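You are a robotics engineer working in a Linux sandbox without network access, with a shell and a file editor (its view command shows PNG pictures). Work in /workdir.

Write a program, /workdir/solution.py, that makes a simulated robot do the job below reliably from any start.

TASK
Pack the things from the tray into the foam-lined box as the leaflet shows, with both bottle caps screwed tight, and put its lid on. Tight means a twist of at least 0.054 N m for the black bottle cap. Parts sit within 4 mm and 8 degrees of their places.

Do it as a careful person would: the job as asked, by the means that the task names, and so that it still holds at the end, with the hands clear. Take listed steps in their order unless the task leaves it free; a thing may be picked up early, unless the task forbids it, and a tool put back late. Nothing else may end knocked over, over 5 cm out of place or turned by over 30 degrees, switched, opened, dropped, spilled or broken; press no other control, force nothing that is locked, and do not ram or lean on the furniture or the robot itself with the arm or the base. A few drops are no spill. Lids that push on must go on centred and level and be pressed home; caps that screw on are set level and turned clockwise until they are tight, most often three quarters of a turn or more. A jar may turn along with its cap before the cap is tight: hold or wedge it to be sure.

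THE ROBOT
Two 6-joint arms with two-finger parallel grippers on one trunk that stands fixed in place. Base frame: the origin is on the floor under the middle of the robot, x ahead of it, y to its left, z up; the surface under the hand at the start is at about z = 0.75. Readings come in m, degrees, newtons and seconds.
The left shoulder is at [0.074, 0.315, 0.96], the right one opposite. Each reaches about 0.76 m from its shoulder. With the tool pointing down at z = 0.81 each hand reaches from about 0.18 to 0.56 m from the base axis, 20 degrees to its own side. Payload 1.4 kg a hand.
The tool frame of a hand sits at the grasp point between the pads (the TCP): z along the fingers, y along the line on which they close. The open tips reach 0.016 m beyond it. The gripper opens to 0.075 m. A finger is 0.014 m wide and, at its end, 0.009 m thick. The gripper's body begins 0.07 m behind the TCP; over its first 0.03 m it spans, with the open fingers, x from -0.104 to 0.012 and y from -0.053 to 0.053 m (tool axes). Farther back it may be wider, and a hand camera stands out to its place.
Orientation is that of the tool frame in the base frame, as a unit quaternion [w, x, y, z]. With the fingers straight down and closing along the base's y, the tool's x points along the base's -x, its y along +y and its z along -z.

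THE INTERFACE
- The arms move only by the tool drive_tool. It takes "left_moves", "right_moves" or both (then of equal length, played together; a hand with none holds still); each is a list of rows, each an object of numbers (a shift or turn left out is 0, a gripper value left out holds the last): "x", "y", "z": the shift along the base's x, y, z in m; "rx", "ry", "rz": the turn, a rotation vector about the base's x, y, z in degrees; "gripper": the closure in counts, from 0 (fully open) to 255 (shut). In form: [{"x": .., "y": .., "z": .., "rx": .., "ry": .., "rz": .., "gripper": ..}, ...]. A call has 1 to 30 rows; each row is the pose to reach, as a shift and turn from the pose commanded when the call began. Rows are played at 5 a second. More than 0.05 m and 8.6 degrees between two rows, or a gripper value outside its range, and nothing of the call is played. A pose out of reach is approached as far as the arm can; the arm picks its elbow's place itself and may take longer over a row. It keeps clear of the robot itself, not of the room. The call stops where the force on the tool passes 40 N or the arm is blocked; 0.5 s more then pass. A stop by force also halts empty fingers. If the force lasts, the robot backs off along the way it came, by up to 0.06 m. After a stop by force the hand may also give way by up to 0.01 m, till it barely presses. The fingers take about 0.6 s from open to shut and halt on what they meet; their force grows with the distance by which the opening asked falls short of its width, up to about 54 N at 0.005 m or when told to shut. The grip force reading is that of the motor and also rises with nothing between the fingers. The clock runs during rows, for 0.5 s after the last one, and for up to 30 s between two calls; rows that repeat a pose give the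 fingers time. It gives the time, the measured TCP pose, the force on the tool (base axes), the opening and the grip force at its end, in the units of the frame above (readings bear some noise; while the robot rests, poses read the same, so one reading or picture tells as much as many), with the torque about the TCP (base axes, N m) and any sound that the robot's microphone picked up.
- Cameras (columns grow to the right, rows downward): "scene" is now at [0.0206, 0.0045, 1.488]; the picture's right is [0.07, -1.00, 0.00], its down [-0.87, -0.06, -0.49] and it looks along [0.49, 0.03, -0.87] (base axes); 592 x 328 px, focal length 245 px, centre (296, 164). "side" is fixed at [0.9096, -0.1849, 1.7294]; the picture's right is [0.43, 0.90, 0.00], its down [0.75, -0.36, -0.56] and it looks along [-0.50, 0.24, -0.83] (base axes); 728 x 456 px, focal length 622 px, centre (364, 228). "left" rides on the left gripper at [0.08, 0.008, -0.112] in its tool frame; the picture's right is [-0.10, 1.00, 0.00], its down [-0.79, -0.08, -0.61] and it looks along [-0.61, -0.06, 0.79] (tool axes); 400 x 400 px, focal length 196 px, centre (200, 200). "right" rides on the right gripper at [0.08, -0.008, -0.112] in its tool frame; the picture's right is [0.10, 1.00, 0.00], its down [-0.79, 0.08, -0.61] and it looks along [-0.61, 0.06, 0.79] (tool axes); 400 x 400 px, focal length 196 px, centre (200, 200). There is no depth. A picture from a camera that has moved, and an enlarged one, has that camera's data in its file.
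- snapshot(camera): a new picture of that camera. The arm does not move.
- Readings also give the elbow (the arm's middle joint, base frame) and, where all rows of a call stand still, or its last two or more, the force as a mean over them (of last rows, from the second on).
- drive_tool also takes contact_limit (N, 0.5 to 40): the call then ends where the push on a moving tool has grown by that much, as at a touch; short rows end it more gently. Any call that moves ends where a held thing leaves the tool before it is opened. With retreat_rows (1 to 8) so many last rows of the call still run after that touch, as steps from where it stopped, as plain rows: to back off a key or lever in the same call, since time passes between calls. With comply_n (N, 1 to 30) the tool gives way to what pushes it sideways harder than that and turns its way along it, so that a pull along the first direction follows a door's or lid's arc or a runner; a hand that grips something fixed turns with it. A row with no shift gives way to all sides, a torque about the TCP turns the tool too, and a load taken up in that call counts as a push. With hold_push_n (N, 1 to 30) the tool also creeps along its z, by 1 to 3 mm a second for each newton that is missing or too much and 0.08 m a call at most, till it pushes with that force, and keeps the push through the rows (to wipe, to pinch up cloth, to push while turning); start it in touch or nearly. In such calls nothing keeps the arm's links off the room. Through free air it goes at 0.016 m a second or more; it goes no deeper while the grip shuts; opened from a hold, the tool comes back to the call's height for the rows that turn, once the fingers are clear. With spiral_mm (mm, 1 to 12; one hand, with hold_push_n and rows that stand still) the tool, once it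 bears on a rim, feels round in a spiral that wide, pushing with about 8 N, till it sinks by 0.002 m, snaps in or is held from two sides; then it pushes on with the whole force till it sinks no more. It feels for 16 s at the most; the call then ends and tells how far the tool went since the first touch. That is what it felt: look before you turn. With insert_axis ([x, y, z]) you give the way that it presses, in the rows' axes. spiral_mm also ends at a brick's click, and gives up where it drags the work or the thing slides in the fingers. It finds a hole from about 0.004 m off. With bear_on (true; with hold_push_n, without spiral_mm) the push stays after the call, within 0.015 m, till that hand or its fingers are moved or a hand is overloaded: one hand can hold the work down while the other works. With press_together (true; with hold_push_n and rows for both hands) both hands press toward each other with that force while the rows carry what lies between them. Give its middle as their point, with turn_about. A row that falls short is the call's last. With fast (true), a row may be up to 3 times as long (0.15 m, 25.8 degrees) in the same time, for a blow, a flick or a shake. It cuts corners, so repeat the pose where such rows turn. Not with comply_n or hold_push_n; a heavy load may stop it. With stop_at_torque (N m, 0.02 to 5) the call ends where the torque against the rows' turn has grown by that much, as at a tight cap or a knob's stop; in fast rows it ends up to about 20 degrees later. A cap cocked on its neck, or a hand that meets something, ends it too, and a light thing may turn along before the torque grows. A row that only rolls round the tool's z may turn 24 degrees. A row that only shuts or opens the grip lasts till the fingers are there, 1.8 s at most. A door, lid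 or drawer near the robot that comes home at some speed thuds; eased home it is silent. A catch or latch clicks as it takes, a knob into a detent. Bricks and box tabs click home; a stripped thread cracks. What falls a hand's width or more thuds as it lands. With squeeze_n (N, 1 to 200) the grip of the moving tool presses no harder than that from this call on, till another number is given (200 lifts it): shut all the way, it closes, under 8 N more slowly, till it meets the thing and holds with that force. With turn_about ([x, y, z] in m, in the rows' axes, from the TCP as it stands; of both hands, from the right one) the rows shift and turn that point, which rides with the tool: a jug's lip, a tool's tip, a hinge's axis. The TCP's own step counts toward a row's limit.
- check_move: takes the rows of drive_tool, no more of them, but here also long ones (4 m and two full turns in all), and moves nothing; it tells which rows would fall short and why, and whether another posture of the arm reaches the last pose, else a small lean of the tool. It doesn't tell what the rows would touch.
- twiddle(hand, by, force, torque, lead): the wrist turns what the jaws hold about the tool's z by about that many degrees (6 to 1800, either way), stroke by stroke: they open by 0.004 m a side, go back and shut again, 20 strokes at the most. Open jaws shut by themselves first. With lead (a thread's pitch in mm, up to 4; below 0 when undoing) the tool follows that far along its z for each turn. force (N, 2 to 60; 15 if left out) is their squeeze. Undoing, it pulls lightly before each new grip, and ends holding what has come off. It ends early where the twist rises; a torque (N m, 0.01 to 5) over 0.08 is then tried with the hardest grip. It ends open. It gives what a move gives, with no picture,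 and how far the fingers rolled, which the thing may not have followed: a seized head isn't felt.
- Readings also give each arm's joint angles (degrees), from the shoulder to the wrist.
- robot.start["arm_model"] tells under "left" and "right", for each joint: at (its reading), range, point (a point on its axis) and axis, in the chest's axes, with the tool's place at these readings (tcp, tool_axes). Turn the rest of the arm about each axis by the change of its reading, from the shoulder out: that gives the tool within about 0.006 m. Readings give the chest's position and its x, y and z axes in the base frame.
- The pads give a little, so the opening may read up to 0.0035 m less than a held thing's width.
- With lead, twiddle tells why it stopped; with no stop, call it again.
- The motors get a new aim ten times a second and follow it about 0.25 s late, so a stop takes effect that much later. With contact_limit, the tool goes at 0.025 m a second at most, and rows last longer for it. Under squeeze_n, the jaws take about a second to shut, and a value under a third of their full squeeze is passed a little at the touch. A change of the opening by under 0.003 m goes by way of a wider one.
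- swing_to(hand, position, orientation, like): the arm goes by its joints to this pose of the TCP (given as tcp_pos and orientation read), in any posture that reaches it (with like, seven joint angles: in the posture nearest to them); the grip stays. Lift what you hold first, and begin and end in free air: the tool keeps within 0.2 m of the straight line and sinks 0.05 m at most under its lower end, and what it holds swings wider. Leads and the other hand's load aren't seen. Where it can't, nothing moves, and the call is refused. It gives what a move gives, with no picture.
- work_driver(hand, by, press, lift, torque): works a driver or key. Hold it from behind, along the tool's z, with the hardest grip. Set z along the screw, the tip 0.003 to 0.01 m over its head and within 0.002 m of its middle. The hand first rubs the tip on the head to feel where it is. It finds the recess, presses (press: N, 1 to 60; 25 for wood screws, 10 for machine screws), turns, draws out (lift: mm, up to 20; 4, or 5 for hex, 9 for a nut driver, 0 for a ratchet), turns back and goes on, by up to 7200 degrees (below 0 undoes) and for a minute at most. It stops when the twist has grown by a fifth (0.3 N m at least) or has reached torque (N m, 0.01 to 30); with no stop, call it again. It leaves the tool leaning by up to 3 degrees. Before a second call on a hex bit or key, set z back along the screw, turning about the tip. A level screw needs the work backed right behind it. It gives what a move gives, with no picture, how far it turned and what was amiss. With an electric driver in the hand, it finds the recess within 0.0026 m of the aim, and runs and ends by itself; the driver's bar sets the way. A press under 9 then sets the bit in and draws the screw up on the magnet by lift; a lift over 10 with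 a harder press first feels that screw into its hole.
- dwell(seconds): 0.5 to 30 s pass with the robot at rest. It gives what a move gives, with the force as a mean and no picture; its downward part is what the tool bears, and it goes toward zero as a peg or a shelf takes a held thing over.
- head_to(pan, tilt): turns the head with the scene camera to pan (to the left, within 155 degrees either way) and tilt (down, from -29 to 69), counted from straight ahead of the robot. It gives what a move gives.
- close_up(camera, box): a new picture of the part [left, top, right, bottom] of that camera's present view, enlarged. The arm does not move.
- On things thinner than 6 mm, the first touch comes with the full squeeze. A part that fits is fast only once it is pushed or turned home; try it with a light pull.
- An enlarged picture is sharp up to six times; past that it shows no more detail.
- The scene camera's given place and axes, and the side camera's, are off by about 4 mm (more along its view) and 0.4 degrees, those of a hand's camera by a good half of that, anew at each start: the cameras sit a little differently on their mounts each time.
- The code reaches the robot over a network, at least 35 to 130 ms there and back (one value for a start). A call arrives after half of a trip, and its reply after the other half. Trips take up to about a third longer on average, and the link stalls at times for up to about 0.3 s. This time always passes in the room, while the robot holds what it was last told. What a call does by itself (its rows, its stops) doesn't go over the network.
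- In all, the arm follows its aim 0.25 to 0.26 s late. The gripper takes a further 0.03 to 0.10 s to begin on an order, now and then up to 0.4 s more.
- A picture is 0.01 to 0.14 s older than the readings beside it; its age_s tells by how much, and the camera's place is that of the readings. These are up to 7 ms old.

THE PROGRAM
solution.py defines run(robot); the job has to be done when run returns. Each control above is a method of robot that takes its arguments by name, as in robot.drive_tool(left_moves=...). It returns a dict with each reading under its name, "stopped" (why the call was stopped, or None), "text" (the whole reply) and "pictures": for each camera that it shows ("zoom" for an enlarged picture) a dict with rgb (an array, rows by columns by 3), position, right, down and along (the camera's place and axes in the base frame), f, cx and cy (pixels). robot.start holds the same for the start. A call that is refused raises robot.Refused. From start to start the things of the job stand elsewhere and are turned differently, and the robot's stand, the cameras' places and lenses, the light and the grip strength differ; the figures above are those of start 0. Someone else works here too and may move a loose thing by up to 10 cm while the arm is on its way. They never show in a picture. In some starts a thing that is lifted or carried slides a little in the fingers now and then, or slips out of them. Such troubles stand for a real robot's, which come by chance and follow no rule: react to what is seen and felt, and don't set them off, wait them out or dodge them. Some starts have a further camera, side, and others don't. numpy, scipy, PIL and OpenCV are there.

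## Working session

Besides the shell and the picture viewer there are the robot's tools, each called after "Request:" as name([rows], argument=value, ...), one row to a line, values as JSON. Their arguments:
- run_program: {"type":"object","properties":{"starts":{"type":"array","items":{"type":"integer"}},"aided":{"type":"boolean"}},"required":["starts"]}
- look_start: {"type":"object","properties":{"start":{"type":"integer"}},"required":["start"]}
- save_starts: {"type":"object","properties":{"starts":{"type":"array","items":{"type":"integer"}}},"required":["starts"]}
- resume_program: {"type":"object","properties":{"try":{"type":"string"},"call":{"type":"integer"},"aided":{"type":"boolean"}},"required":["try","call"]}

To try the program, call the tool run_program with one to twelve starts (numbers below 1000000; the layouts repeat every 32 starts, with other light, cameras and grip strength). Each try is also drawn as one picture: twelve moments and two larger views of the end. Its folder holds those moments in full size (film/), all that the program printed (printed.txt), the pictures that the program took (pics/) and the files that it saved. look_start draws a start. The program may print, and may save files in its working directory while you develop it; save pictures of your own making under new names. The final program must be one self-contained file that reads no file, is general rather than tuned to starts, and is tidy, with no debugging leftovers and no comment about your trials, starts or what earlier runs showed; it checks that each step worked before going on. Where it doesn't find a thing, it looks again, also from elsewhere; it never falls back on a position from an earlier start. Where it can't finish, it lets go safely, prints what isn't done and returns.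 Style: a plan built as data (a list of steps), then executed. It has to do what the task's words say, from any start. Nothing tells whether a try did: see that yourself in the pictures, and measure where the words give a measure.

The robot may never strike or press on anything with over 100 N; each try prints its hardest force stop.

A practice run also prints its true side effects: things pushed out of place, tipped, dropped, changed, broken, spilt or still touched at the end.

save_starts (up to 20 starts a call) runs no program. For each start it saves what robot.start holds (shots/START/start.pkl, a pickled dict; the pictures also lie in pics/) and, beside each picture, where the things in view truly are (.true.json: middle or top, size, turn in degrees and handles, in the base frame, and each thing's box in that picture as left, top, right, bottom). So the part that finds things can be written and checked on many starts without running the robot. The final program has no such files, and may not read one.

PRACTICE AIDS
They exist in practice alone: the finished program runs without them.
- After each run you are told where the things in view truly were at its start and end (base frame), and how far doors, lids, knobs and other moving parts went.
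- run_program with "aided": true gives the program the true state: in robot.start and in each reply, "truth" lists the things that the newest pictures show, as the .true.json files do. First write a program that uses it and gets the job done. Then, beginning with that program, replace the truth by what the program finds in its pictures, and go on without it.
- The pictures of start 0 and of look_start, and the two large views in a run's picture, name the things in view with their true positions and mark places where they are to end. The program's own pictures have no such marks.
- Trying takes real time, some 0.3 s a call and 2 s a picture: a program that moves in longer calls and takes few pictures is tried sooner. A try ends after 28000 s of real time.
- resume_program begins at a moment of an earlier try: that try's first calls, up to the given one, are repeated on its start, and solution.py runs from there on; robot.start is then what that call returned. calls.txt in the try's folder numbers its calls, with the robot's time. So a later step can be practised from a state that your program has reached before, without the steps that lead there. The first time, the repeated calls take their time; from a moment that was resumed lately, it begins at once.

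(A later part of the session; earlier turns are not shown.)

```bash
cd /workdir; cat src/40_see.py src/62_find.py
```

```text
# ---------------------------------------------------------------- pictures and model fitting

def camera_pose(picture):
    pose = shift(*picture['position'])
    pose[:3, :3] = Rotation.from_matrix(np.c_[picture['right'], picture['down'], picture['along']]).as_matrix()
    return pose


class View:
    """A picture with its camera's pose, and what of the robot stands in its way."""

    def __init__(self, picture, pose=None, blockers=()):
        self.rgb = np.asarray(picture['rgb'], np.uint8)
        self.focal = float(picture['f'])
        self.centre = np.array([picture['cx'], picture['cy']], float) - 0.5
        self.pose = camera_pose(picture) if pose is None else pose
        self.blockers = list(blockers)
        self.contrast = 8 * np.log(cv2.GaussianBlur(self.rgb.astype(np.float32), (0, 0), 0.6) + 50)

    def project(self, points):
        local = apply(inverse(self.pose), points)
        return local[..., :2] / np.maximum(local[..., 2:], 1e-3) * self.focal + self.centre

    def sees(self, points, blockers=(), margin=1 * MM):
        """Which points lie in the picture and are not behind a (pose, solids) blocker."""
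        pixels = self.project(points)
        seen = (pixels > 3).all(1) & (pixels < np.array(self.rgb.shape[1::-1]) - 4).all(1)
        for pose, solids in [*self.blockers, *blockers]:
            if seen.any():
                local = apply(inverse(pose), np.vstack([points[seen], self.pose[:3, 3]]))
                seen[seen] = ~hidden(local[:-1], local[-1], solids, margin)
        return seen

    def edge_peaks(self, pixels, normals, reach):
        """Offsets and strengths of the edges that cross short lines through the pixels."""
        offsets = np.arange(-reach - 1, reach + 1.01, 0.5)
        lines = pixels[:, None] + offsets[:, None] * normals[:, None]
        sideways = (normals[:, ::-1] * [1, -1])[:, None] * (1.0 if self.focal < 500 else 2.0)
        profile = sum(sample(self.contrast, lines + k * sideways, cv2.INTER_CUBIC) for k in (-1, 0, 1)) / 3
        slope = np.linalg.norm(profile[:, 2:] - profile[:, :-2], axis=2)
        before, here, after = slope[:, :-2], slope[:, 1:-1], slope[:, 2:]
        place = offsets[2:-2] + 0.25 * (before - after) / np.minimum(before - 2 * here + after, -1e-6)
        peak = (here > before) & (here >= after)
        return np.where(peak, place, 0), np.where(peak, here ** 2 / (here ** 2 + 0.15), 0)


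def sample(image, pixels, how=cv2.INTER_LINEAR):
    pixels = np.clip(pixels, -10, 30000).astype(np.float32)
    return cv2.remap(image, pixels[..., 0], pixels[..., 1], how, borderMode=cv2.BORDER_REPLICATE)


def hidden(points, eye, solids, margin):
    sight = unit(points - eye)
    result = np.zeros(len(points), bool)
    for solid in solids:
        offset = solid.middle - eye
        near = offset @ offset - (sight @ offset) ** 2 < (solid.reach + abs(margin)) ** 2
        if near.any():
            result[near] |= solid.hides(points[near], eye, margin)
    return result


def visible_edges(shape, pose, view, blockers=()):
    """The edge points of a shape that a view shows, with their directions (both in its frame) and worth."""
    eye = (inverse(pose) @ view.pose)[:3, 3]
    points, index, rim = shape.contour(eye)
    index = index[view.sees(apply(pose, points[index]), blockers)]
    index = index[~hidden(points[index], eye, shape.solids, -0.3 * MM)]
    sharp = rim[index] | (shape.radius[index, 0] < 1 * MM)
    return points[index], shape.along[index], np.where(sharp, 1.0, 0.3)


def edge_geometry(points, along, pose, view):
    """Pixels and picture normals of edge points, and how a small step of the pose moves them along those."""
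    relative = inverse(view.pose) @ pose
    local, direction = apply(relative, points), along @ relative[:3, :3].T
    flat = local[:, :2] / local[:, 2:]
    normals = unit(direction[:, :2] - flat * direction[:, 2:])[:, ::-1] * [-1, 1]
    by_shift = view.focal / local[:, 2:] * np.c_[normals, -(normals * flat).sum(1)] @ relative[:3, :3]
    return flat * view.focal + view.centre, normals, np.c_[np.cross(points, by_shift), by_shift]


@dataclass
class Fit:
    pose: np.ndarray
    support: float      # the share of the edge points in view that lie on an edge of the picture
    count: int          # how many edge points were in view
    information: np.ndarray


def pixels_per_metre(shape, pose, view):
    return view.focal / np.linalg.norm(apply(pose, shape.middle)[0] - view.pose[:3, 3])


def refine(shape, start, views, sigma, slack, blockers=(), expected=None, grain=0.1 * MM):
    """Moves a shape onto the nearest edges in the views, sought within some slack at first and a grain at last.

    The pose is held to the expected one (the start, if none is given) by the standard deviations sigma.
    """
    pose, expected = start, start if expected is None else expected
    scales = [pixels_per_metre(shape, start, view) for view in views]
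    edges = [visible_edges(shape, pose, view, blockers) for view in views]
    if not any(len(worth) for _, _, worth in edges):
        return Fit(start, 0.0, 0, np.zeros((6, 6)))
    finest, prior = max(grain, 0.6 / max(scales)), inverse(sigma @ sigma.T)
    for width in [*np.geomspace(max(slack, finest), finest, 2 + int(2.5 * np.log(max(slack / finest, 1)))), finest]:
        rows = [match_edges(*edge, pose, view, max(width * scale, 0.6))
                for edge, view, scale in zip(edges, views, scales) if len(edge[0])]
        slopes, offsets, strengths, worth = (np.concatenate(column) for column in zip(*rows))
        strain, change = to_step(inverse(expected) @ pose), np.zeros(6)
        for _ in range(3):
            weights = worth * strengths / (1 + (offsets - slopes @ change) ** 2) ** 2 / 4
            information = slopes.T * weights @ slopes
            change = np.linalg.solve(information + prior, slopes.T * weights @ offsets - prior @ strain)
        pose = pose @ to_pose(change)
    support = np.average(strengths * np.exp(-(offsets - slopes @ change) ** 2 / 8), weights=worth)
    return Fit(pose, support, len(worth), information)


def match_edges(points, along, worth, pose, view, width):
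    """For each edge point the likeliest edge within about width pixels, in units of that width."""
    pixels, normals, slopes = edge_geometry(points, along, pose, view)
    offsets, strengths = view.edge_peaks(pixels, normals, int(2 * width + 1.5))
    best = np.arange(len(pixels)), (strengths * np.exp(-offsets ** 2 / (2 * (width + 0.5) ** 2))).argmax(1)
    return slopes / width, offsets[best] / width, strengths[best], worth


def fit(shape, expected, views, sigma, blockers=(), grain=0.1 * MM, tries=3):
    """The pose that suits the views best, of those that lie within a few sigma of the expected one."""
    bins, rows = 49, []
    for view in views:
        points, along, worth = visible_edges(shape, expected, view, blockers)
        if len(points):
            pick = slice(None, None, 1 + len(points) * len(views) // 300)
            pixels, normals, slopes = edge_geometry(points[pick], along[pick], expected, view)
            reach = int(np.clip(3 * np.linalg.norm(slopes @ sigma, axis=1).max(), 6, 120))
            offsets, strengths = view.edge_peaks(pixels, normals, reach)
            cell, profiles = 2 * reach / (bins - 1), np.zeros((len(pixels), bins), np.float32)
            cells = np.rint(offsets.clip(-reach, reach) / cell).astype(int) + bins // 2
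            np.maximum.at(profiles, (np.arange(len(pixels))[:, None], cells), strengths * worth[pick, None])
            rows.append((slopes @ sigma / cell, profiles))
    if not rows:
        return Fit(expected, 0.0, 0, np.zeros((6, 6)))
    slopes, profiles = (np.concatenate(column) for column in zip(*rows))
    random = np.random.default_rng(0)
    steps = 1.2 * random.standard_normal((1500, 6))
    for blur, jitter in ((1.6, 0.3), (1.0, 0.15), (0.6, 0.0)):
        bumps = np.max([np.roll(profiles, k, 1) * np.exp(-k * k / (2 * blur ** 2)) for k in range(-3, 4)], 0)
        bumps = bumps - 0.5 * bumps.mean(1, keepdims=True)
        index = np.rint(steps @ slopes.T).astype(int).clip(-(bins // 2), bins // 2) + bins // 2
        score = bumps[np.arange(len(bumps)), index].mean(1) - 0.004 * (steps ** 2).sum(1)
        steps = steps[np.argsort(-score)[:100]]
        steps = np.repeat(steps, 10, 0) + jitter * random.standard_normal((1000, 6)) if jitter else steps
    found = []
    while len(steps) and len(found) < tries:
        slack = np.linalg.norm(np.r_[[np.linalg.norm(shape.size) / 2] * 3, 1, 1, 1] * sigma.T) / 8
        found.append(refine(shape, expected @ to_pose(sigma @ steps[0]), views, sigma, slack, blockers, expected, grain))
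        steps = steps[np.sqrt((((steps - steps[0]) @ slopes.T) ** 2).mean(1)) > 1.2]
    strains = [np.linalg.solve(sigma, to_step(inverse(expected) @ one.pose)) for one in found]
    return found[np.argmax([one.support - 0.004 * strain @ strain for one, strain in zip(found, strains)])]


def edge_maps(image, blur):
    """How clearly each pixel lies on an edge, for eight directions of the edge's normal."""
    dx, dy = cv2.Sobel(image, -1, 1, 0) / 8, cv2.Sobel(image, -1, 0, 1) / 8
    xx, xy, yy = (cv2.transform(product, np.ones((1, 3))) for product in (dx * dx, dx * dy, dy * dy))
    angles = np.arange(8) * np.pi / 8
    slopes = [np.sqrt(abs(c * c * xx + 2 * c * s * xy + s * s * yy)) for c, s in zip(np.cos(angles), np.sin(angles))]
    clear = [np.maximum(slopes[k] - slopes[k - 4], 0) for k in range(8)]
    return np.array([cv2.GaussianBlur((edge / (edge + 0.4)).astype(np.float32), (0, 0), blur) for edge in clear])


def direction_bins(normals):
    return np.round(np.arctan2(normals[:, 1], normals[:, 0]) / np.pi * 8).astype(int) % 8


def correlate(maps, layers, cells, reach):
    """Mean of the maps under a pattern of cells, for each shift of the pattern within reach (in x and y)."""
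    (nx, ny), total = reach, 0
    for layer, (x, y) in zip(layers, np.round(cells).astype(int)):
        total = total + maps[layer][y - ny:y + ny + 1, x - nx:x + nx + 1]
    return total / len(layers)


def peaks(scores, count, apart):
    """Indices of the highest local maxima."""
    tops = np.argwhere(scores >= maximum_filter(scores, apart, mode='nearest'))
    return tops[np.argsort(-scores[tuple(tops.T)], kind='stable')[:count]]


def sweep(shape, view, middle, reach, yaws, cell, count):
    """The likeliest poses of an upright shape within reach of a point, judged by its upper edges."""
    upper = np.maximum(shape.first[:, 2], shape.second[:, 2]) > 0.99
    points, along = shape.points[upper], shape.along[upper]
    heights, layer = np.unique(points[:, 2].round(3), return_inverse=True)
    reach = (np.array(reach) / cell).astype(int)
    half = reach + int(np.linalg.norm(points[:, :2], axis=1).max() / cell) + 2
    xs, ys = np.meshgrid(*(middle[i] + np.arange(-half[i], half[i] + 1) * cell for i in (X, Y)))
    planes = [view.project(np.dstack([xs, ys, np.full_like(xs, middle[Z] + height)])) for height in heights]
    maps = np.concatenate([edge_maps(sample(view.contrast, plane), 1.0) for plane in planes])
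    scores = []
    for yaw in yaws:
        normals = apply(turn(Z, yaw + np.pi / 2), along)
        cells = apply(turn(Z, yaw), points)[:, :2] / cell + half
        scores.append(correlate(maps, layer * 8 + direction_bins(normals), cells, reach))
    return [standing(middle[X] + (i - reach[X]) * cell, middle[Y] + (j - reach[Y]) * cell, middle[Z], yaws[k])
            for k, j, i in peaks(np.array(scores), count, 5)]


def align(shape, pose, view, reach, blockers=()):
    """Fits a shape in a view whose camera may point well off: by reach pixels, and rolled."""
    maps = np.pad(edge_maps(view.contrast, 1.2), ((0, 0), (reach, reach), (reach, reach)))
    guesses = []
    for roll, closer in itertools.product((-7, -3.5, 0, 3.5, 7), (-10, 0, 10)):
        relative = shift(z=closer * MM) @ turn(Z, roll * DEG) @ inverse(view.pose) @ pose
        points, along, _ = visible_edges(shape, view.pose @ relative, view, blockers)
        if len(points) < 20:
            continue
        pixels, normals, _ = edge_geometry(points[::2], along[::2], view.pose @ relative, view)
        scores = correlate(maps, direction_bins(normals), pixels + reach, (reach, reach))
        moved = np.array(np.unravel_index(scores.argmax(), scores.shape))[::-1] - reach
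        before, after = (unit(np.r_[(pixels.mean(0) + d - view.centre) / view.focal, 1]) for d in (0, moved))
        guesses.append((scores.max(), view.pose @ to_pose(np.r_[np.cross(before, after), 0, 0, 0]) @ relative))
    guesses.sort(key=lambda guess: -guess[0])
    fits = [refine(shape, guess, [view], spread(10, 40), 5 * MM, blockers) for _, guess in guesses[:3]]
    return max(fits, key=lambda found: found.support, default=Fit(pose, 0.0, 0, np.zeros((6, 6))))


# ---------------------------------------------------------------- finding parts

PAINTS = {  # brightness, red over green and yellow over blue, as logarithms against the tray's grey; spread of brightness
    'teal': (-0.45, -0.65, -0.3, 0.4), 'brown': (-0.8, 0.33, 0.3, 0.3), 'blue': (-0.25, -0.33, -0.72, 0.45),
    'pink': (0, 0.34, 0.14, 0.45), 'orange': (-0.25, 0.47, 0.95, 0.4), 'red': (-0.5, 0.78, 0.45, 0.35),
    'green': (-0.25, -0.22, 0.3, 0.35), 'yellow': (0, 0.12, 0.88, 0.45), 'purple': (-0.1, 0.21, -0.25, 0.45),
    'beige': (-0.05, 0.17, 0.38, 0.45), 'black': (-1, 0, 0, 0.3), 'white': (0.5, 0, 0.04, 0.2),
    'tray': (0, 0, 0, 0.2), 'table': (-0.27, 0.21, 0.73, 0.25)}
COLOURS = {
    'battery': ['blue'], 'teal bottle': ['teal'], 'red reel': ['red'], 'cotton buds': ['purple'], 'soap': ['pink'],
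    'charger': ['orange'], 'green tube': ['green'], 'plasters': ['yellow'], 'thread': ['beige'], 'brown bottle': ['brown'],
    'adaptor': ['black'], 'heater': ['white'], 'white reel': ['patterned'], 'white tube': ['patterned'],
    'cap': ['black']}
OPPONENTS = np.array([[1, 1, 1], [3, -3, 0], [1.5, 1.5, -3]]) / 3
SEARCH_CELL = 4 * MM
SLICES = np.array([10, 30, 45, 62]) * MM   # heights over the ground at which colours are sought


def tones(view):
    return cv2.transform(np.log(cv2.GaussianBlur(view.rgb.astype(np.float32), (0, 0), 0.8) + 8), OPPONENTS)


def tone_of(views, points, paint):
    """How grey shows in the views, judged by a surface of a known paint."""
    points = points.reshape(-1, 3)
    seen = np.concatenate([sample(tones(view), view.project(points)[None])[0][view.sees(points)] for view in views])
    return np.median(seen, 0) - PAINTS[paint][:3]


def paint_maps(view, grey):
    """For each paint, how likely each pixel is to show it."""
    image, maps = tones(view) - np.float32(grey), {}
    for name, (*tone, scatter) in PAINTS.items():
        sigma = np.r_[scatter, 0.04 + 0.17 * np.abs(tone[1:]) + 0.04 * np.hypot(*tone[1:])]
        strain = cv2.transform(np.square((image - np.float32(tone)) / np.float32(sigma)), np.ones((1, 3)))
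        maps[name] = (1 + strain / 8) ** -6
    total = sum(maps.values()) + 0.01
    maps = {name: likelihood / total for name, likelihood in maps.items()}
    detail = cv2.GaussianBlur(abs(image[..., 0] - cv2.GaussianBlur(image[..., 0], (0, 0), 1.5)), (0, 0), 3)
    maps['patterned'] = (maps['black'] + maps['tray'] + maps['white']) * detail ** 2 / (detail ** 2 + 0.025 ** 2)
    return maps


class Search:
    """Seeks parts in a set of views, over a grid of points on which they may rest."""

    def __init__(self, views, grey, ground):
        self.views, self.ground = views, ground
        self.edges = [edge_maps(view.contrast, 1.2) for view in views]
        self.paints = [paint_maps(view, grey) for view in views]
        self.slices = [ground.reshape(-1, 3) + [0, 0, height] for height in SLICES]
        self.open = [[view.sees(points) / self.distance(view, points) ** 2 for view in views] for points in self.slices]
        self.known, self.room = [], np.ones(ground.shape[:2])
        solid = cv2.GaussianBlur(np.maximum(self.votes(['table'], 0), ground[..., Z] > TABLE_Z + 1 * MM), (0, 0), 2)
        self.solid = np.minimum(maximum_filter(solid, 17) / 0.4, 1)

    @staticmethod
    def distance(view, points):
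        return np.linalg.norm(points - view.pose[:3, 3], axis=-1)

    def exclude(self, pose, solids):
        """Takes a known thing, and what it hides, out of the search."""
        self.known.append((pose, solids))
        for points, weights in zip(self.slices, self.open):
            local = apply(inverse(pose), points)
            for view, weight in zip(self.views, weights):
                weight[hidden(local, apply(inverse(pose), view.pose[:3, 3])[0], solids, 2 * MM)] = 0
        for solid in solids:
            outside = abs(apply(inverse(pose), self.ground + [0, 0, SLICES[0]]) - solid.middle) - solid.half
            self.room = np.minimum(self.room, np.linalg.norm(np.maximum(outside, 0), axis=2))

    def colour(self, paints, i, points):
        pixels = self.views[i].project(points)
        return sum(sample(self.paints[i][paint], pixels) for paint in paints)

    def votes(self, paints, layer):
        """For each ground point, how far the views agree on these paints in one of the slices."""
        points, weights = self.slices[layer].reshape(self.ground.shape), np.reshape(self.open[layer], (-1, *self.room.shape))
        return sum(weight * self.colour(paints, i, points) for i, weight in enumerate(weights)) / (weights.sum(0) + 15)

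    def spots(self, kind, height):
        """The ground points over which the kind's colours stand out up to some height, best first."""
        blur = np.linalg.norm(SHAPES[kind].size[:2]) / SEARCH_CELL / 6
        votes = np.mean([self.votes(COLOURS[kind], layer) for layer in np.flatnonzero(SLICES < height)], 0)
        votes = cv2.GaussianBlur(votes, (0, 0), blur) - cv2.GaussianBlur(votes, (0, 0), 5 + 2 * blur)
        return [self.ground[j, i] for j, i in peaks(votes * self.solid * np.minimum(self.room / 0.022, 1), 10, 7)]

    def scan(self, kind, spot, posture, turns):
        """The likeliest poses of a part near a spot, in one posture."""
        shape = SHAPES[kind]
        reach = 3 + int(np.linalg.norm(shape.size) / 0.022)
        steps = np.arange(-reach, reach + 1) * 3 * MM
        offsets = np.array([(x, y, 0) for x in steps for y in steps])[:, None]
        yaws = np.linspace(0, turns * np.pi, 1 + int(turns * (6 + np.linalg.norm(shape.size) / 0.009)), endpoint=False)
        poses, scores = shift(*spot) @ turn(Z, yaws) @ posture, np.zeros((len(yaws), len(offsets)))
        for i in self.nearest(spot, 5):
            view = self.views[i]
            for pose, score in zip(poses, scores):
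                edges = visible_edges(shape, pose, view)
                points, along, worth = (column[::1 + len(edges[0]) // 50] for column in edges)
                if len(points) > 5:
                    layers = direction_bins(edge_geometry(points, along, pose, view)[1])
                    x, y = view.project(apply(pose, points) + offsets).round().astype(int).clip(0, len(view.rgb) - 1).T
                    score += worth @ self.edges[i][layers[:, None], y, x] / (worth.sum() + 5)
                    inner = apply(pose, 0.7 * points[::3] + 0.3 * shape.middle)
                    score += 0.15 * self.colour(COLOURS[kind], i, inner + offsets).mean(1)
        return [shift(steps[a], steps[b]) @ poses[k] for k, a, b in peaks(scores.reshape(-1, len(steps), len(steps)), 2, 3)]

    def nearest(self, spot, count):
        """The views that show the most around a spot."""
        points = spot + np.array([(x, y, z) for x in (-0.01, 0.01) for y in (-0.01, 0.01) for z in (0.015, 0.045)])
        worth = np.array([view.sees(points, self.known).sum() / self.distance(view, spot) for view in self.views])
        return [i for i in np.argsort(-worth)[:count] if worth[i] > 0]

    def judge(self, kind, pose, tilt):
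        """Fits a part near a pose and gives a mark for its edges and colours."""
        shape, chosen = SHAPES[kind], self.nearest(pose[:3, 3], 7)
        sigma = lever(inverse(pose) @ shift(*pose[:3, 3])) @ spread((tilt, tilt, 6), (4, 4, 0.7 + tilt / 3))
        found = refine(shape, pose, [self.views[i] for i in chosen], sigma, 3 * MM, self.known)
        inner, colours = apply(found.pose, 0.7 * shape.points[::5] + 0.3 * shape.middle), [np.zeros(5)]
        colours += [self.colour(COLOURS[kind], i, inner[None])[0][self.views[i].sees(inner, self.known)] for i in chosen]
        overlap = -clearance(shape.solids, found.pose, self.known, 0.001)[0]
        return (found.support * found.count / (found.count + 15) + 0.3 * np.concatenate(colours).mean()
                - (overlap > 0.004)), found.pose

    def best(self, kind, lying, phantoms):
        """The mark and the pose of the likeliest part of a kind, other than the phantoms."""
        shape, found = SHAPES[kind], []
        turns = 0 if kind == 'cap' and not lying else 1 + lying

        def around(spot, stances):
            for stance in stances:
                for guess in self.scan(kind, spot, stance, turns):
                    mark, pose = self.judge(kind, guess, 3 if lying else 0.1)
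                    false = any(other.kind == kind and gap(other.pose, pose)[0] < 0.008 for other in phantoms)
                    found.append((mark - false, pose, spot[Z], stance))
            return max(found, key=lambda one: one[0])

        for count, spot in enumerate(self.spots(kind, 0.02 if lying else shape.size[Z])):
            mark, pose, level, stance = around(spot, postures(shape)[1:] if lying else [np.eye(4)])
            if mark > 0.8 - 0.01 * count:
                break
        return around(np.r_[apply(pose, shape.middle)[0, :2], level], [stance])[:2]
```

```bash
cd /workdir; cat src/10_geo.py src/20_shape.py src/30_cat.py src/99_dev.py
```

```text
"""Packs the travel kit as its leaflet shows and closes the box.

The cameras find the box, the tray, the lid and every part by fitting shape models to
edges in the pictures. Each arm is first calibrated against the box. A planner picks
grasps, and resting places where a part has to change hands or be stood up.
Lengths are in metres and angles in radians, unless a name or a comment says otherwise.
"""
import itertools
from collections import Counter
from contextlib import contextmanager
from dataclasses import dataclass
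from functools import cache, partial

import cv2
import numpy as np
from scipy.ndimage import maximum_filter
from scipy.spatial import ConvexHull
from scipy.spatial.transform import Rotation

MM = 1e-3
DEG = np.pi / 180
X, Y, Z = 0, 1, 2
TABLE_Z = 0.75


class Trouble(Exception):
    """A step did not work."""


class Lost(Trouble):
    """Something is not where it was."""


# ---------------------------------------------------------------- poses (4 x 4 matrices)

def turn(axis, angle):
    """Turn about one axis; an array of angles gives an array of poses."""
    angle = np.asarray(angle, float)
    pose = np.zeros(angle.shape + (4, 4))
    i, j = (axis + 1) % 3, (axis + 2) % 3
    pose[..., axis, axis] = pose[..., 3, 3] = 1
    pose[..., i, i] = pose[..., j, j] = np.cos(angle)
    pose[..., j, i] = np.sin(angle)
    pose[..., i, j] = -np.sin(angle)
    return pose


def shift(x=0.0, y=0.0, z=0.0):
    """Translation; arrays give an array of poses."""
    point = np.stack(np.broadcast_arrays(x, y, z), -1)
    pose = np.tile(np.eye(4), point.shape[:-1] + (1, 1))
    pose[..., :3, 3] = point
    return pose


def to_pose(step):
    """Pose from a rotation vector and a translation."""
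    pose = shift(*step[3:])
    pose[:3, :3] = Rotation.from_rotvec(step[:3]).as_matrix()
    return pose


def to_step(pose):
    """Rotation vector and translation of a pose."""
    return np.concatenate([Rotation.from_matrix(pose[..., :3, :3]).as_rotvec(), pose[..., :3, 3]], -1)


def inverse(pose):
    return np.linalg.inv(pose)


def apply(pose, points):
    return np.atleast_2d(points) @ np.swapaxes(pose[..., :3, :3], -1, -2) + pose[..., None, :3, 3]


def standing(x, y, z, yaw):
    return shift(x, y, z) @ turn(Z, yaw)


def yaw_of(pose):
    return np.arctan2(pose[..., 1, 0], pose[..., 0, 0])


def gap(a, b):
    """Distance and angle between two poses."""
    step = to_step(inverse(a) @ b)
    return np.linalg.norm(step[3:]), np.linalg.norm(step[:3])


def unit(vectors):
    vectors = np.asarray(vectors, float)
    return vectors / np.maximum(np.linalg.norm(vectors, axis=-1, keepdims=True), 1e-12)


def spread(turns_deg, shifts_mm):
    """How unsure a pose is: a matrix whose columns are steps of one standard deviation, in its own axes."""
    return np.diag(np.r_[np.broadcast_to(turns_deg, 3) * DEG, np.broadcast_to(shifts_mm, 3) * MM] + 1e-7)


def lever(pose):
    """Takes small steps from the axes of a pose into the axes in which that pose is given."""
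    axes = pose[:3, :3]
    return np.block([[axes, np.zeros((3, 3))], [np.cross(pose[:3, 3], axes.T).T, axes]])


# ---------------------------------------------------------------- kinematics

SHOULDER = {'left': shift(0.06, 0.3, 0.96), 'right': shift(0.06, -0.3, 0.96)}
POINT_DOWN = turn(Y, np.pi)
JOINT_AXES = (Z, Y, Y, Y, X, Z)
LINKS = (shift(0.02), shift(z=0.264), shift(0.245, 0, 0.06), shift(z=-0.074), shift(),
         shift(-0.044, 0, -0.1663) @ POINT_DOWN)
JOINT_LOW = np.array([-148, -88, -88, -178, -88, -118]) * DEG
JOINT_HIGH = np.array([148, 118, 85, -2, 88, 118]) * DEG


def link_frames(joints):
    """The frame behind each joint and, last, the tool; all in the shoulder's frame."""
    frames, pose = [], np.eye(4)
    for i, (axis, link) in enumerate(zip(JOINT_AXES, LINKS)):
        frames.append(pose @ turn(axis, joints[..., i]))
        pose = frames[-1] @ link
    return frames + [pose]


def forward(joints):
    return link_frames(joints)[-1]


def backward(tool):
    """Joint angles for tool poses in the shoulder's frame; NaN where out of reach."""
    hand = tool @ inverse(LINKS[5])
    wrist = hand[..., :3, 3]
    swing = np.arctan2(wrist[..., 1], wrist[..., 0])
    m = turn(Z, -swing) @ hand
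    pitch = np.arctan2(m[..., 0, 2], m[..., 2, 2])
    out = np.hypot(wrist[..., 0], wrist[..., 1]) - 0.02 + 0.074 * np.sin(pitch)
    up = wrist[..., 2] + 0.074 * np.cos(pitch)
    upper, fore = 0.264, np.hypot(0.245, 0.06)
    cosine = (out ** 2 + up ** 2 - upper ** 2 - fore ** 2) / (2 * upper * fore)
    bend = np.where(abs(cosine) <= 1, np.arccos(np.clip(cosine, -1, 1)), np.nan)
    lift = np.arctan2(out, up) - np.arctan2(fore * np.sin(bend), upper + fore * np.cos(bend))
    elbow = bend - np.arctan2(0.245, 0.06)
    return np.stack([swing, lift, elbow, pitch - lift - elbow, -np.arcsin(np.clip(m[..., 1, 2], -1, 1)),
                     np.arctan2(m[..., 1, 0], m[..., 1, 1])], -1)


def weight_torques(joints):
    """Torque of the arm's own weight about each joint."""
    frames = link_frames(joints)
    at = [frame[..., :3, 3] for frame in frames]
    hand = (frames[6] @ [-0.04, 0, -0.09, 1])[..., :3]
    masses = [(1.3, (at[1] + at[2]) / 2), (1.0, (at[2] + at[3]) / 2), (0.4, (at[3] + at[4]) / 2), (0.35, at[4]),
              (0.6, hand)]
    torques = []
    for i, axis in enumerate(JOINT_AXES):
        lever = sum(mass * (place - at[i]) for mass, place in masses[max(i - 1, 0):])
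        torques.append((np.cross(lever, [0, 0, -9.81]) * frames[i][..., :3, axis]).sum(-1))
    return np.stack(torques, -1)


# ---------------------------------------------------------------- shapes (given in mm)

class Solid:
    """A convex body: the hull of some corners, grown by a rounding radius."""

    def __init__(self, corners, radius=0.0):
        self.corners = np.asarray(corners, float) * MM
        self.radius = radius * MM
        self.hull = ConvexHull(self.corners)
        self.planes = np.unique(self.hull.equations.round(6), axis=0)
        self.middle = (self.corners.min(0) + self.corners.max(0)) / 2
        self.half = np.ptp(self.corners, axis=0) / 2 + self.radius
        self.reach = np.linalg.norm(self.corners - self.middle, axis=1).max() + self.radius

    def edges(self):
        """Each edge as its two ends, the normals of its two faces and the radius."""
        faces, normals = self.hull.simplices, self.hull.equations[:, :3]
        for i, neighbours in enumerate(self.hull.neighbors):
            for j in neighbours[neighbours > i]:
                if normals[i] @ normals[j] < 0.9999:
                    a, b = self.corners[np.intersect1d(faces[i], faces[j])]
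                    yield a, b, normals[i], normals[j], self.radius

    def hides(self, points, eye, margin):
        """Which of the sight lines from the points to the eye pass through the body."""
        sight = eye - points
        depth = points @ self.planes[:, :3].T + self.planes[:, 3] - margin - self.radius * (1 if margin > 0 else 0.55)
        rate = sight @ self.planes[:, :3].T
        crossing = -depth / np.where(abs(rate) < 1e-12, 1e-12, rate)
        enter = np.where(rate <= -1e-12, crossing, 0).max(1)
        leave = np.where(rate > -1e-12, crossing, 1).min(1)
        return np.maximum(enter, 0) < np.minimum(leave, 1)


def block(width, depth, bottom, top, x=0.0, y=0.0, radius=0.0):
    return Solid([(x + i * (width / 2 - radius), y + j * (depth / 2 - radius), z)
                  for i in (-1, 1) for j in (-1, 1) for z in (bottom + radius, top - radius)], radius)


def oblong(width, depth, z, x=0.0, y=0.0):
    return [(x + i * width / 2, y + j * depth / 2, z) for i, j in ((-1, -1), (1, -1), (1, 1), (-1, 1))]


def ring(diameter, z, x=0.0, y=0.0, sides=24):
    return [(x + diameter / 2 * np.cos(a), y + diameter / 2 * np.sin(a), z)
            for a in (np.arange(sides) + 0.5) * 2 * np.pi / sides]


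def drum(diameter, bottom, top, radius=0.0):
    return Solid(ring(diameter - 2 * radius, bottom + radius) + ring(diameter - 2 * radius, top - radius), radius)


def outline(corners):
    """The edges of a closed line drawn on a flat face, anticlockwise as seen from outside."""
    corners = np.asarray(corners, float) * MM
    normal = unit(np.cross(corners[1] - corners[0], corners[2] - corners[1]))
    return [(a, b, normal, normal, 0.0) for a, b in zip(corners, np.roll(corners, -1, 0))]


def labels(width, bottom, top, depth):
    """The outlines of a label on the front face and of one on the back face."""
    return [edge for side in (-1, 1)
            for edge in outline([(-side * x, side * depth / 2, z)
                                 for x, z, _ in oblong(width, top - bottom, 0, y=(top + bottom) / 2)])]


class Shape:
    """The solids of a thing, with points along its marks and, if bare, along the solids' own edges."""

    def __init__(self, solids, marks=(), spacing=2.0, bare=True):
        self.solids = solids
        rows = []
        for a, b, first, second, radius in [*marks, *(edge for solid in solids if bare for edge in solid.edges())]:
            length = np.linalg.norm(b - a)
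            count = max(1, int(length / (spacing * MM)))
            for part in (np.arange(count) + 0.5) / count:
                rows.append(np.r_[a + part * (b - a), (b - a) / length, first, second, radius])
        rows = np.array(rows)
        self.points, self.along, self.first, self.second, self.radius = np.split(rows, [3, 6, 9, 12], 1)
        self.low = np.min([solid.corners.min(0) - solid.radius for solid in solids], 0)
        self.high = np.max([solid.corners.max(0) + solid.radius for solid in solids], 0)
        self.middle = (self.low + self.high) / 2
        self.size = self.high - self.low
        self.corners = np.array(list(itertools.product(*zip(self.low, self.high))))

    def contour(self, eye):
        """The edge points that face an eye (in the shape's frame), and which of them are on the outline."""
        sight = unit(eye - self.points)
        first, second = (self.first * sight).sum(1), (self.second * sight).sum(1)
        rim = (first > 0) != (second > 0)
        bend = (self.first * self.second).sum(1)
        crease = (np.minimum(first, second) > 0.12) & ((bend < 0.7) | (bend > 0.9999))
        outward = self.first + self.second
        across = unit(np.cross(self.along, sight))
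        across *= np.sign((across * outward).sum(1))[:, None]
        points = self.points + self.radius * np.where(rim[:, None], across, unit(outward))
        return points, np.flatnonzero(rim | crease), rim


# ---------------------------------------------------------------- the kit

FOAM_TOP, POCKET_FLOOR, BOX_TOP, TRAY_FLOOR, LID_TOP = 30, 10, 90, 4, 28
POCKETS = {  # middle and size in the box's frame; round ones have no depth
    'left battery': (-77, 61, 105, 25), 'soap': (0, 61, 36, 22), 'right battery': (77, 61, 105, 25),
    'adaptor': (-98, 5, 62, 32), 'heater': (-33, 5, 52, 29), 'charger': (15.5, 5, 29, 29),
    'white reel': (58, 5, 40, 20), 'red reel': (107, 5, 40, 20),
    'plasters': (-105, -55, 42, 20), 'white tube': (-58, -55, 24, 0), 'brown bottle': (-18, -55, 26, 26),
    'teal bottle': (18, -55, 26, 26), 'green tube': (56, -55, 24, 0), 'cotton buds': (90, -55, 20, 28),
    'thread': (119, -55, 22, 22)}


@dataclass(frozen=True)
class Place:
    """Where a part goes in the box's frame, with the heights of its foot as it enters and once it is in."""
    kind: str
    x: float
    y: float
    mouth: float
    floor: float


PLACES = {name: Place(name.removeprefix('left ').removeprefix('right '), *np.array([x, y, FOAM_TOP, POCKET_FLOOR]) * MM)
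          for name, (x, y, *_) in POCKETS.items()}
PLACES |= {f'{colour} cap': Place('cap', *np.array([*POCKETS[f'{colour} bottle'][:2], 73, 66]) * MM)
           for colour in ('teal', 'brown')}
PLACES['lid'] = Place('lid', 0, 0, BOX_TOP * MM, 65 * MM)


@cache
def box_shape(filled=(), spacing=4.0):
    edges = outline(oblong(276, 196, BOX_TOP)) + outline(oblong(270, 190, BOX_TOP))
    for name, (x, y, width, depth) in POCKETS.items():
        edges += outline(oblong(18, 8, FOAM_TOP + 0.3, x, y + (depth or width) / 2 + 7))
        if name not in filled:
            edges += outline(oblong(width, depth, FOAM_TOP, x, y) if depth else ring(width, FOAM_TOP, x, y, 16))
    walls = [block(276, 3, 0, BOX_TOP, y=y) for y in (-96.5, 96.5)]
    walls += [block(3, 196, 0, BOX_TOP, x=x) for x in (-136.5, 136.5)]
    return Shape(walls + [block(270, 190, 0, FOAM_TOP)], edges, spacing, bare=False)


def rounded(width, depth, z, radius):
    return [(x + radius * np.cos(a), y + radius * np.sin(a), z)
            for k, (x, y, _) in enumerate(oblong(width - 2 * radius, depth - 2 * radius, z))
            for a in np.linspace(k - 2, k - 1, 4) * np.pi / 2]


TRAY = Shape([Solid(rounded(337, 297, 0, 14) + rounded(340, 300, 10, 14))], spacing=6)
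TRAY_SOLIDS = [block(340, 300, 0, TRAY_FLOOR), *(block(340, 4, 0, 11, y=y) for y in (-148, 148)),
               *(block(4, 300, 0, 11, x=x) for x in (-168, 168))]
LID = Shape([block(285, 205, 0, LID_TOP), block(44, 14, 24, 46, radius=3)], outline(oblong(72, 26, 29)), 4)
BOX = Shape([block(276, 196, 0, BOX_TOP)])


def bottle():
    return Shape([block(24, 24, 0, 52, radius=3.8), drum(12.9, 51, 63, 0.7)],
                 outline(ring(8.8, 63)) + labels(16.2, 25.3, 45.6, 24))


def plug(width, depth, height, radius, marks=()):
    prongs = [block(1.4, 6.3, height - 1, height + 16, x=x) for x in (-6.4, 6.4)]
    return Shape([block(width, depth, 0, height, radius=radius)] + prongs, marks)


def reel():
    flanges = [block(38, 18, z, z + 5, radius=1.6) for z in (0, 49)]
    plugs = [block(13.6, 8, 52, 60, x=x, radius=1) for x in (-9, 9)]
    return Shape(flanges + [block(35, 15, 0, 54, radius=3)] + plugs)


def tube():
    shoulder, crimp = np.array(ring(21.7, 17)), np.array(ring(20, 76)) * [1.5, 0.065, 1]
    cap, levels = drum(21.7, 0, 17), [shoulder + share * (crimp - shoulder) for share in (0, 0.4, 0.7, 1)]
    return Shape([cap, *(Solid(np.vstack(pair)) for pair in zip(levels, levels[1:]))],
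                 [*cap.edges(), *Solid(np.vstack([shoulder, crimp])).edges()], bare=False)


def carton(width, depth, height):
    return Shape([block(width, depth, 0, height)])


SLITS = [edge for k in range(4) for edge in labels(28.4, 22.1 + 6.3 * k, 24.2 + 6.3 * k, 27)]
SHAPES = {
    'teal bottle': bottle(), 'brown bottle': bottle(), 'cap': Shape([drum(20.2, 0, 13), drum(20.8, 12.2, 18.2)]),
    'soap': carton(34, 20, 56), 'battery': Shape([block(103, 23, 0, 66, radius=2.3)], labels(66.4, 24.5, 61.2, 23)),
    'charger': plug(27, 27, 40, 2.6), 'heater': plug(50, 27, 56, 7, SLITS), 'adaptor': plug(60, 30, 46, 2.7),
    'red reel': reel(), 'white reel': reel(), 'green tube': tube(), 'white tube': tube(),
    'thread': carton(20, 20, 46), 'cotton buds': carton(18, 26, 72), 'plasters': carton(40, 18, 50), 'lid': LID}


WIDEST = 0.075
PADS = np.array([0, 0, 0.01])   # where the fingers bear on a part, in the tool's frame


@cache
def hand_solids(opening_mm, travel_mm=0):
    """The fingers and the body of a hand, in the tool's frame, with the room that each finger sweeps as it closes."""
    steps = [(16.3, 4.7, -7, 9), (4.7, -10.5, -31.5, 11), (-10.5, -33, -50, 18.5), (-33, -48, -79, 23)]
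    fingers = [block(8 - back, thick + travel_mm, upper, lower, (8 + back) / 2, side * (opening_mm + thick - travel_mm) / 2)
               for lower, upper, back, thick in steps for side in (-1, 1)]
    roots = block(116, opening_mm + 48, -70, -48, x=-46)
    return fingers + [roots, block(116, 108, -105, -68, x=-46), block(70, 70, -200, -105, x=-44),
                      block(100, 40, -138, -108, x=50)]


def LOG(*words):
    pass


def SHOW(*words):
    pass


def D(a, b):
    step = to_step(inverse(a) @ b)
    return '[%.1f %.1f %.1f | %.1f %.1f %.1f]' % (*step[3:] / MM, *step[:3] / DEG)


def TEXT(text):
    return [line for line in text.split('\n') if not line.startswith(('left_', 'right_', 'chest', 't:', 'right joints', 'left joints'))]


def WHERE(trouble):
    import traceback
    return '<'.join(f'{f.name}:{f.lineno}' for f in traceback.extract_tb(trouble.__traceback__)[::-1][:5])
```

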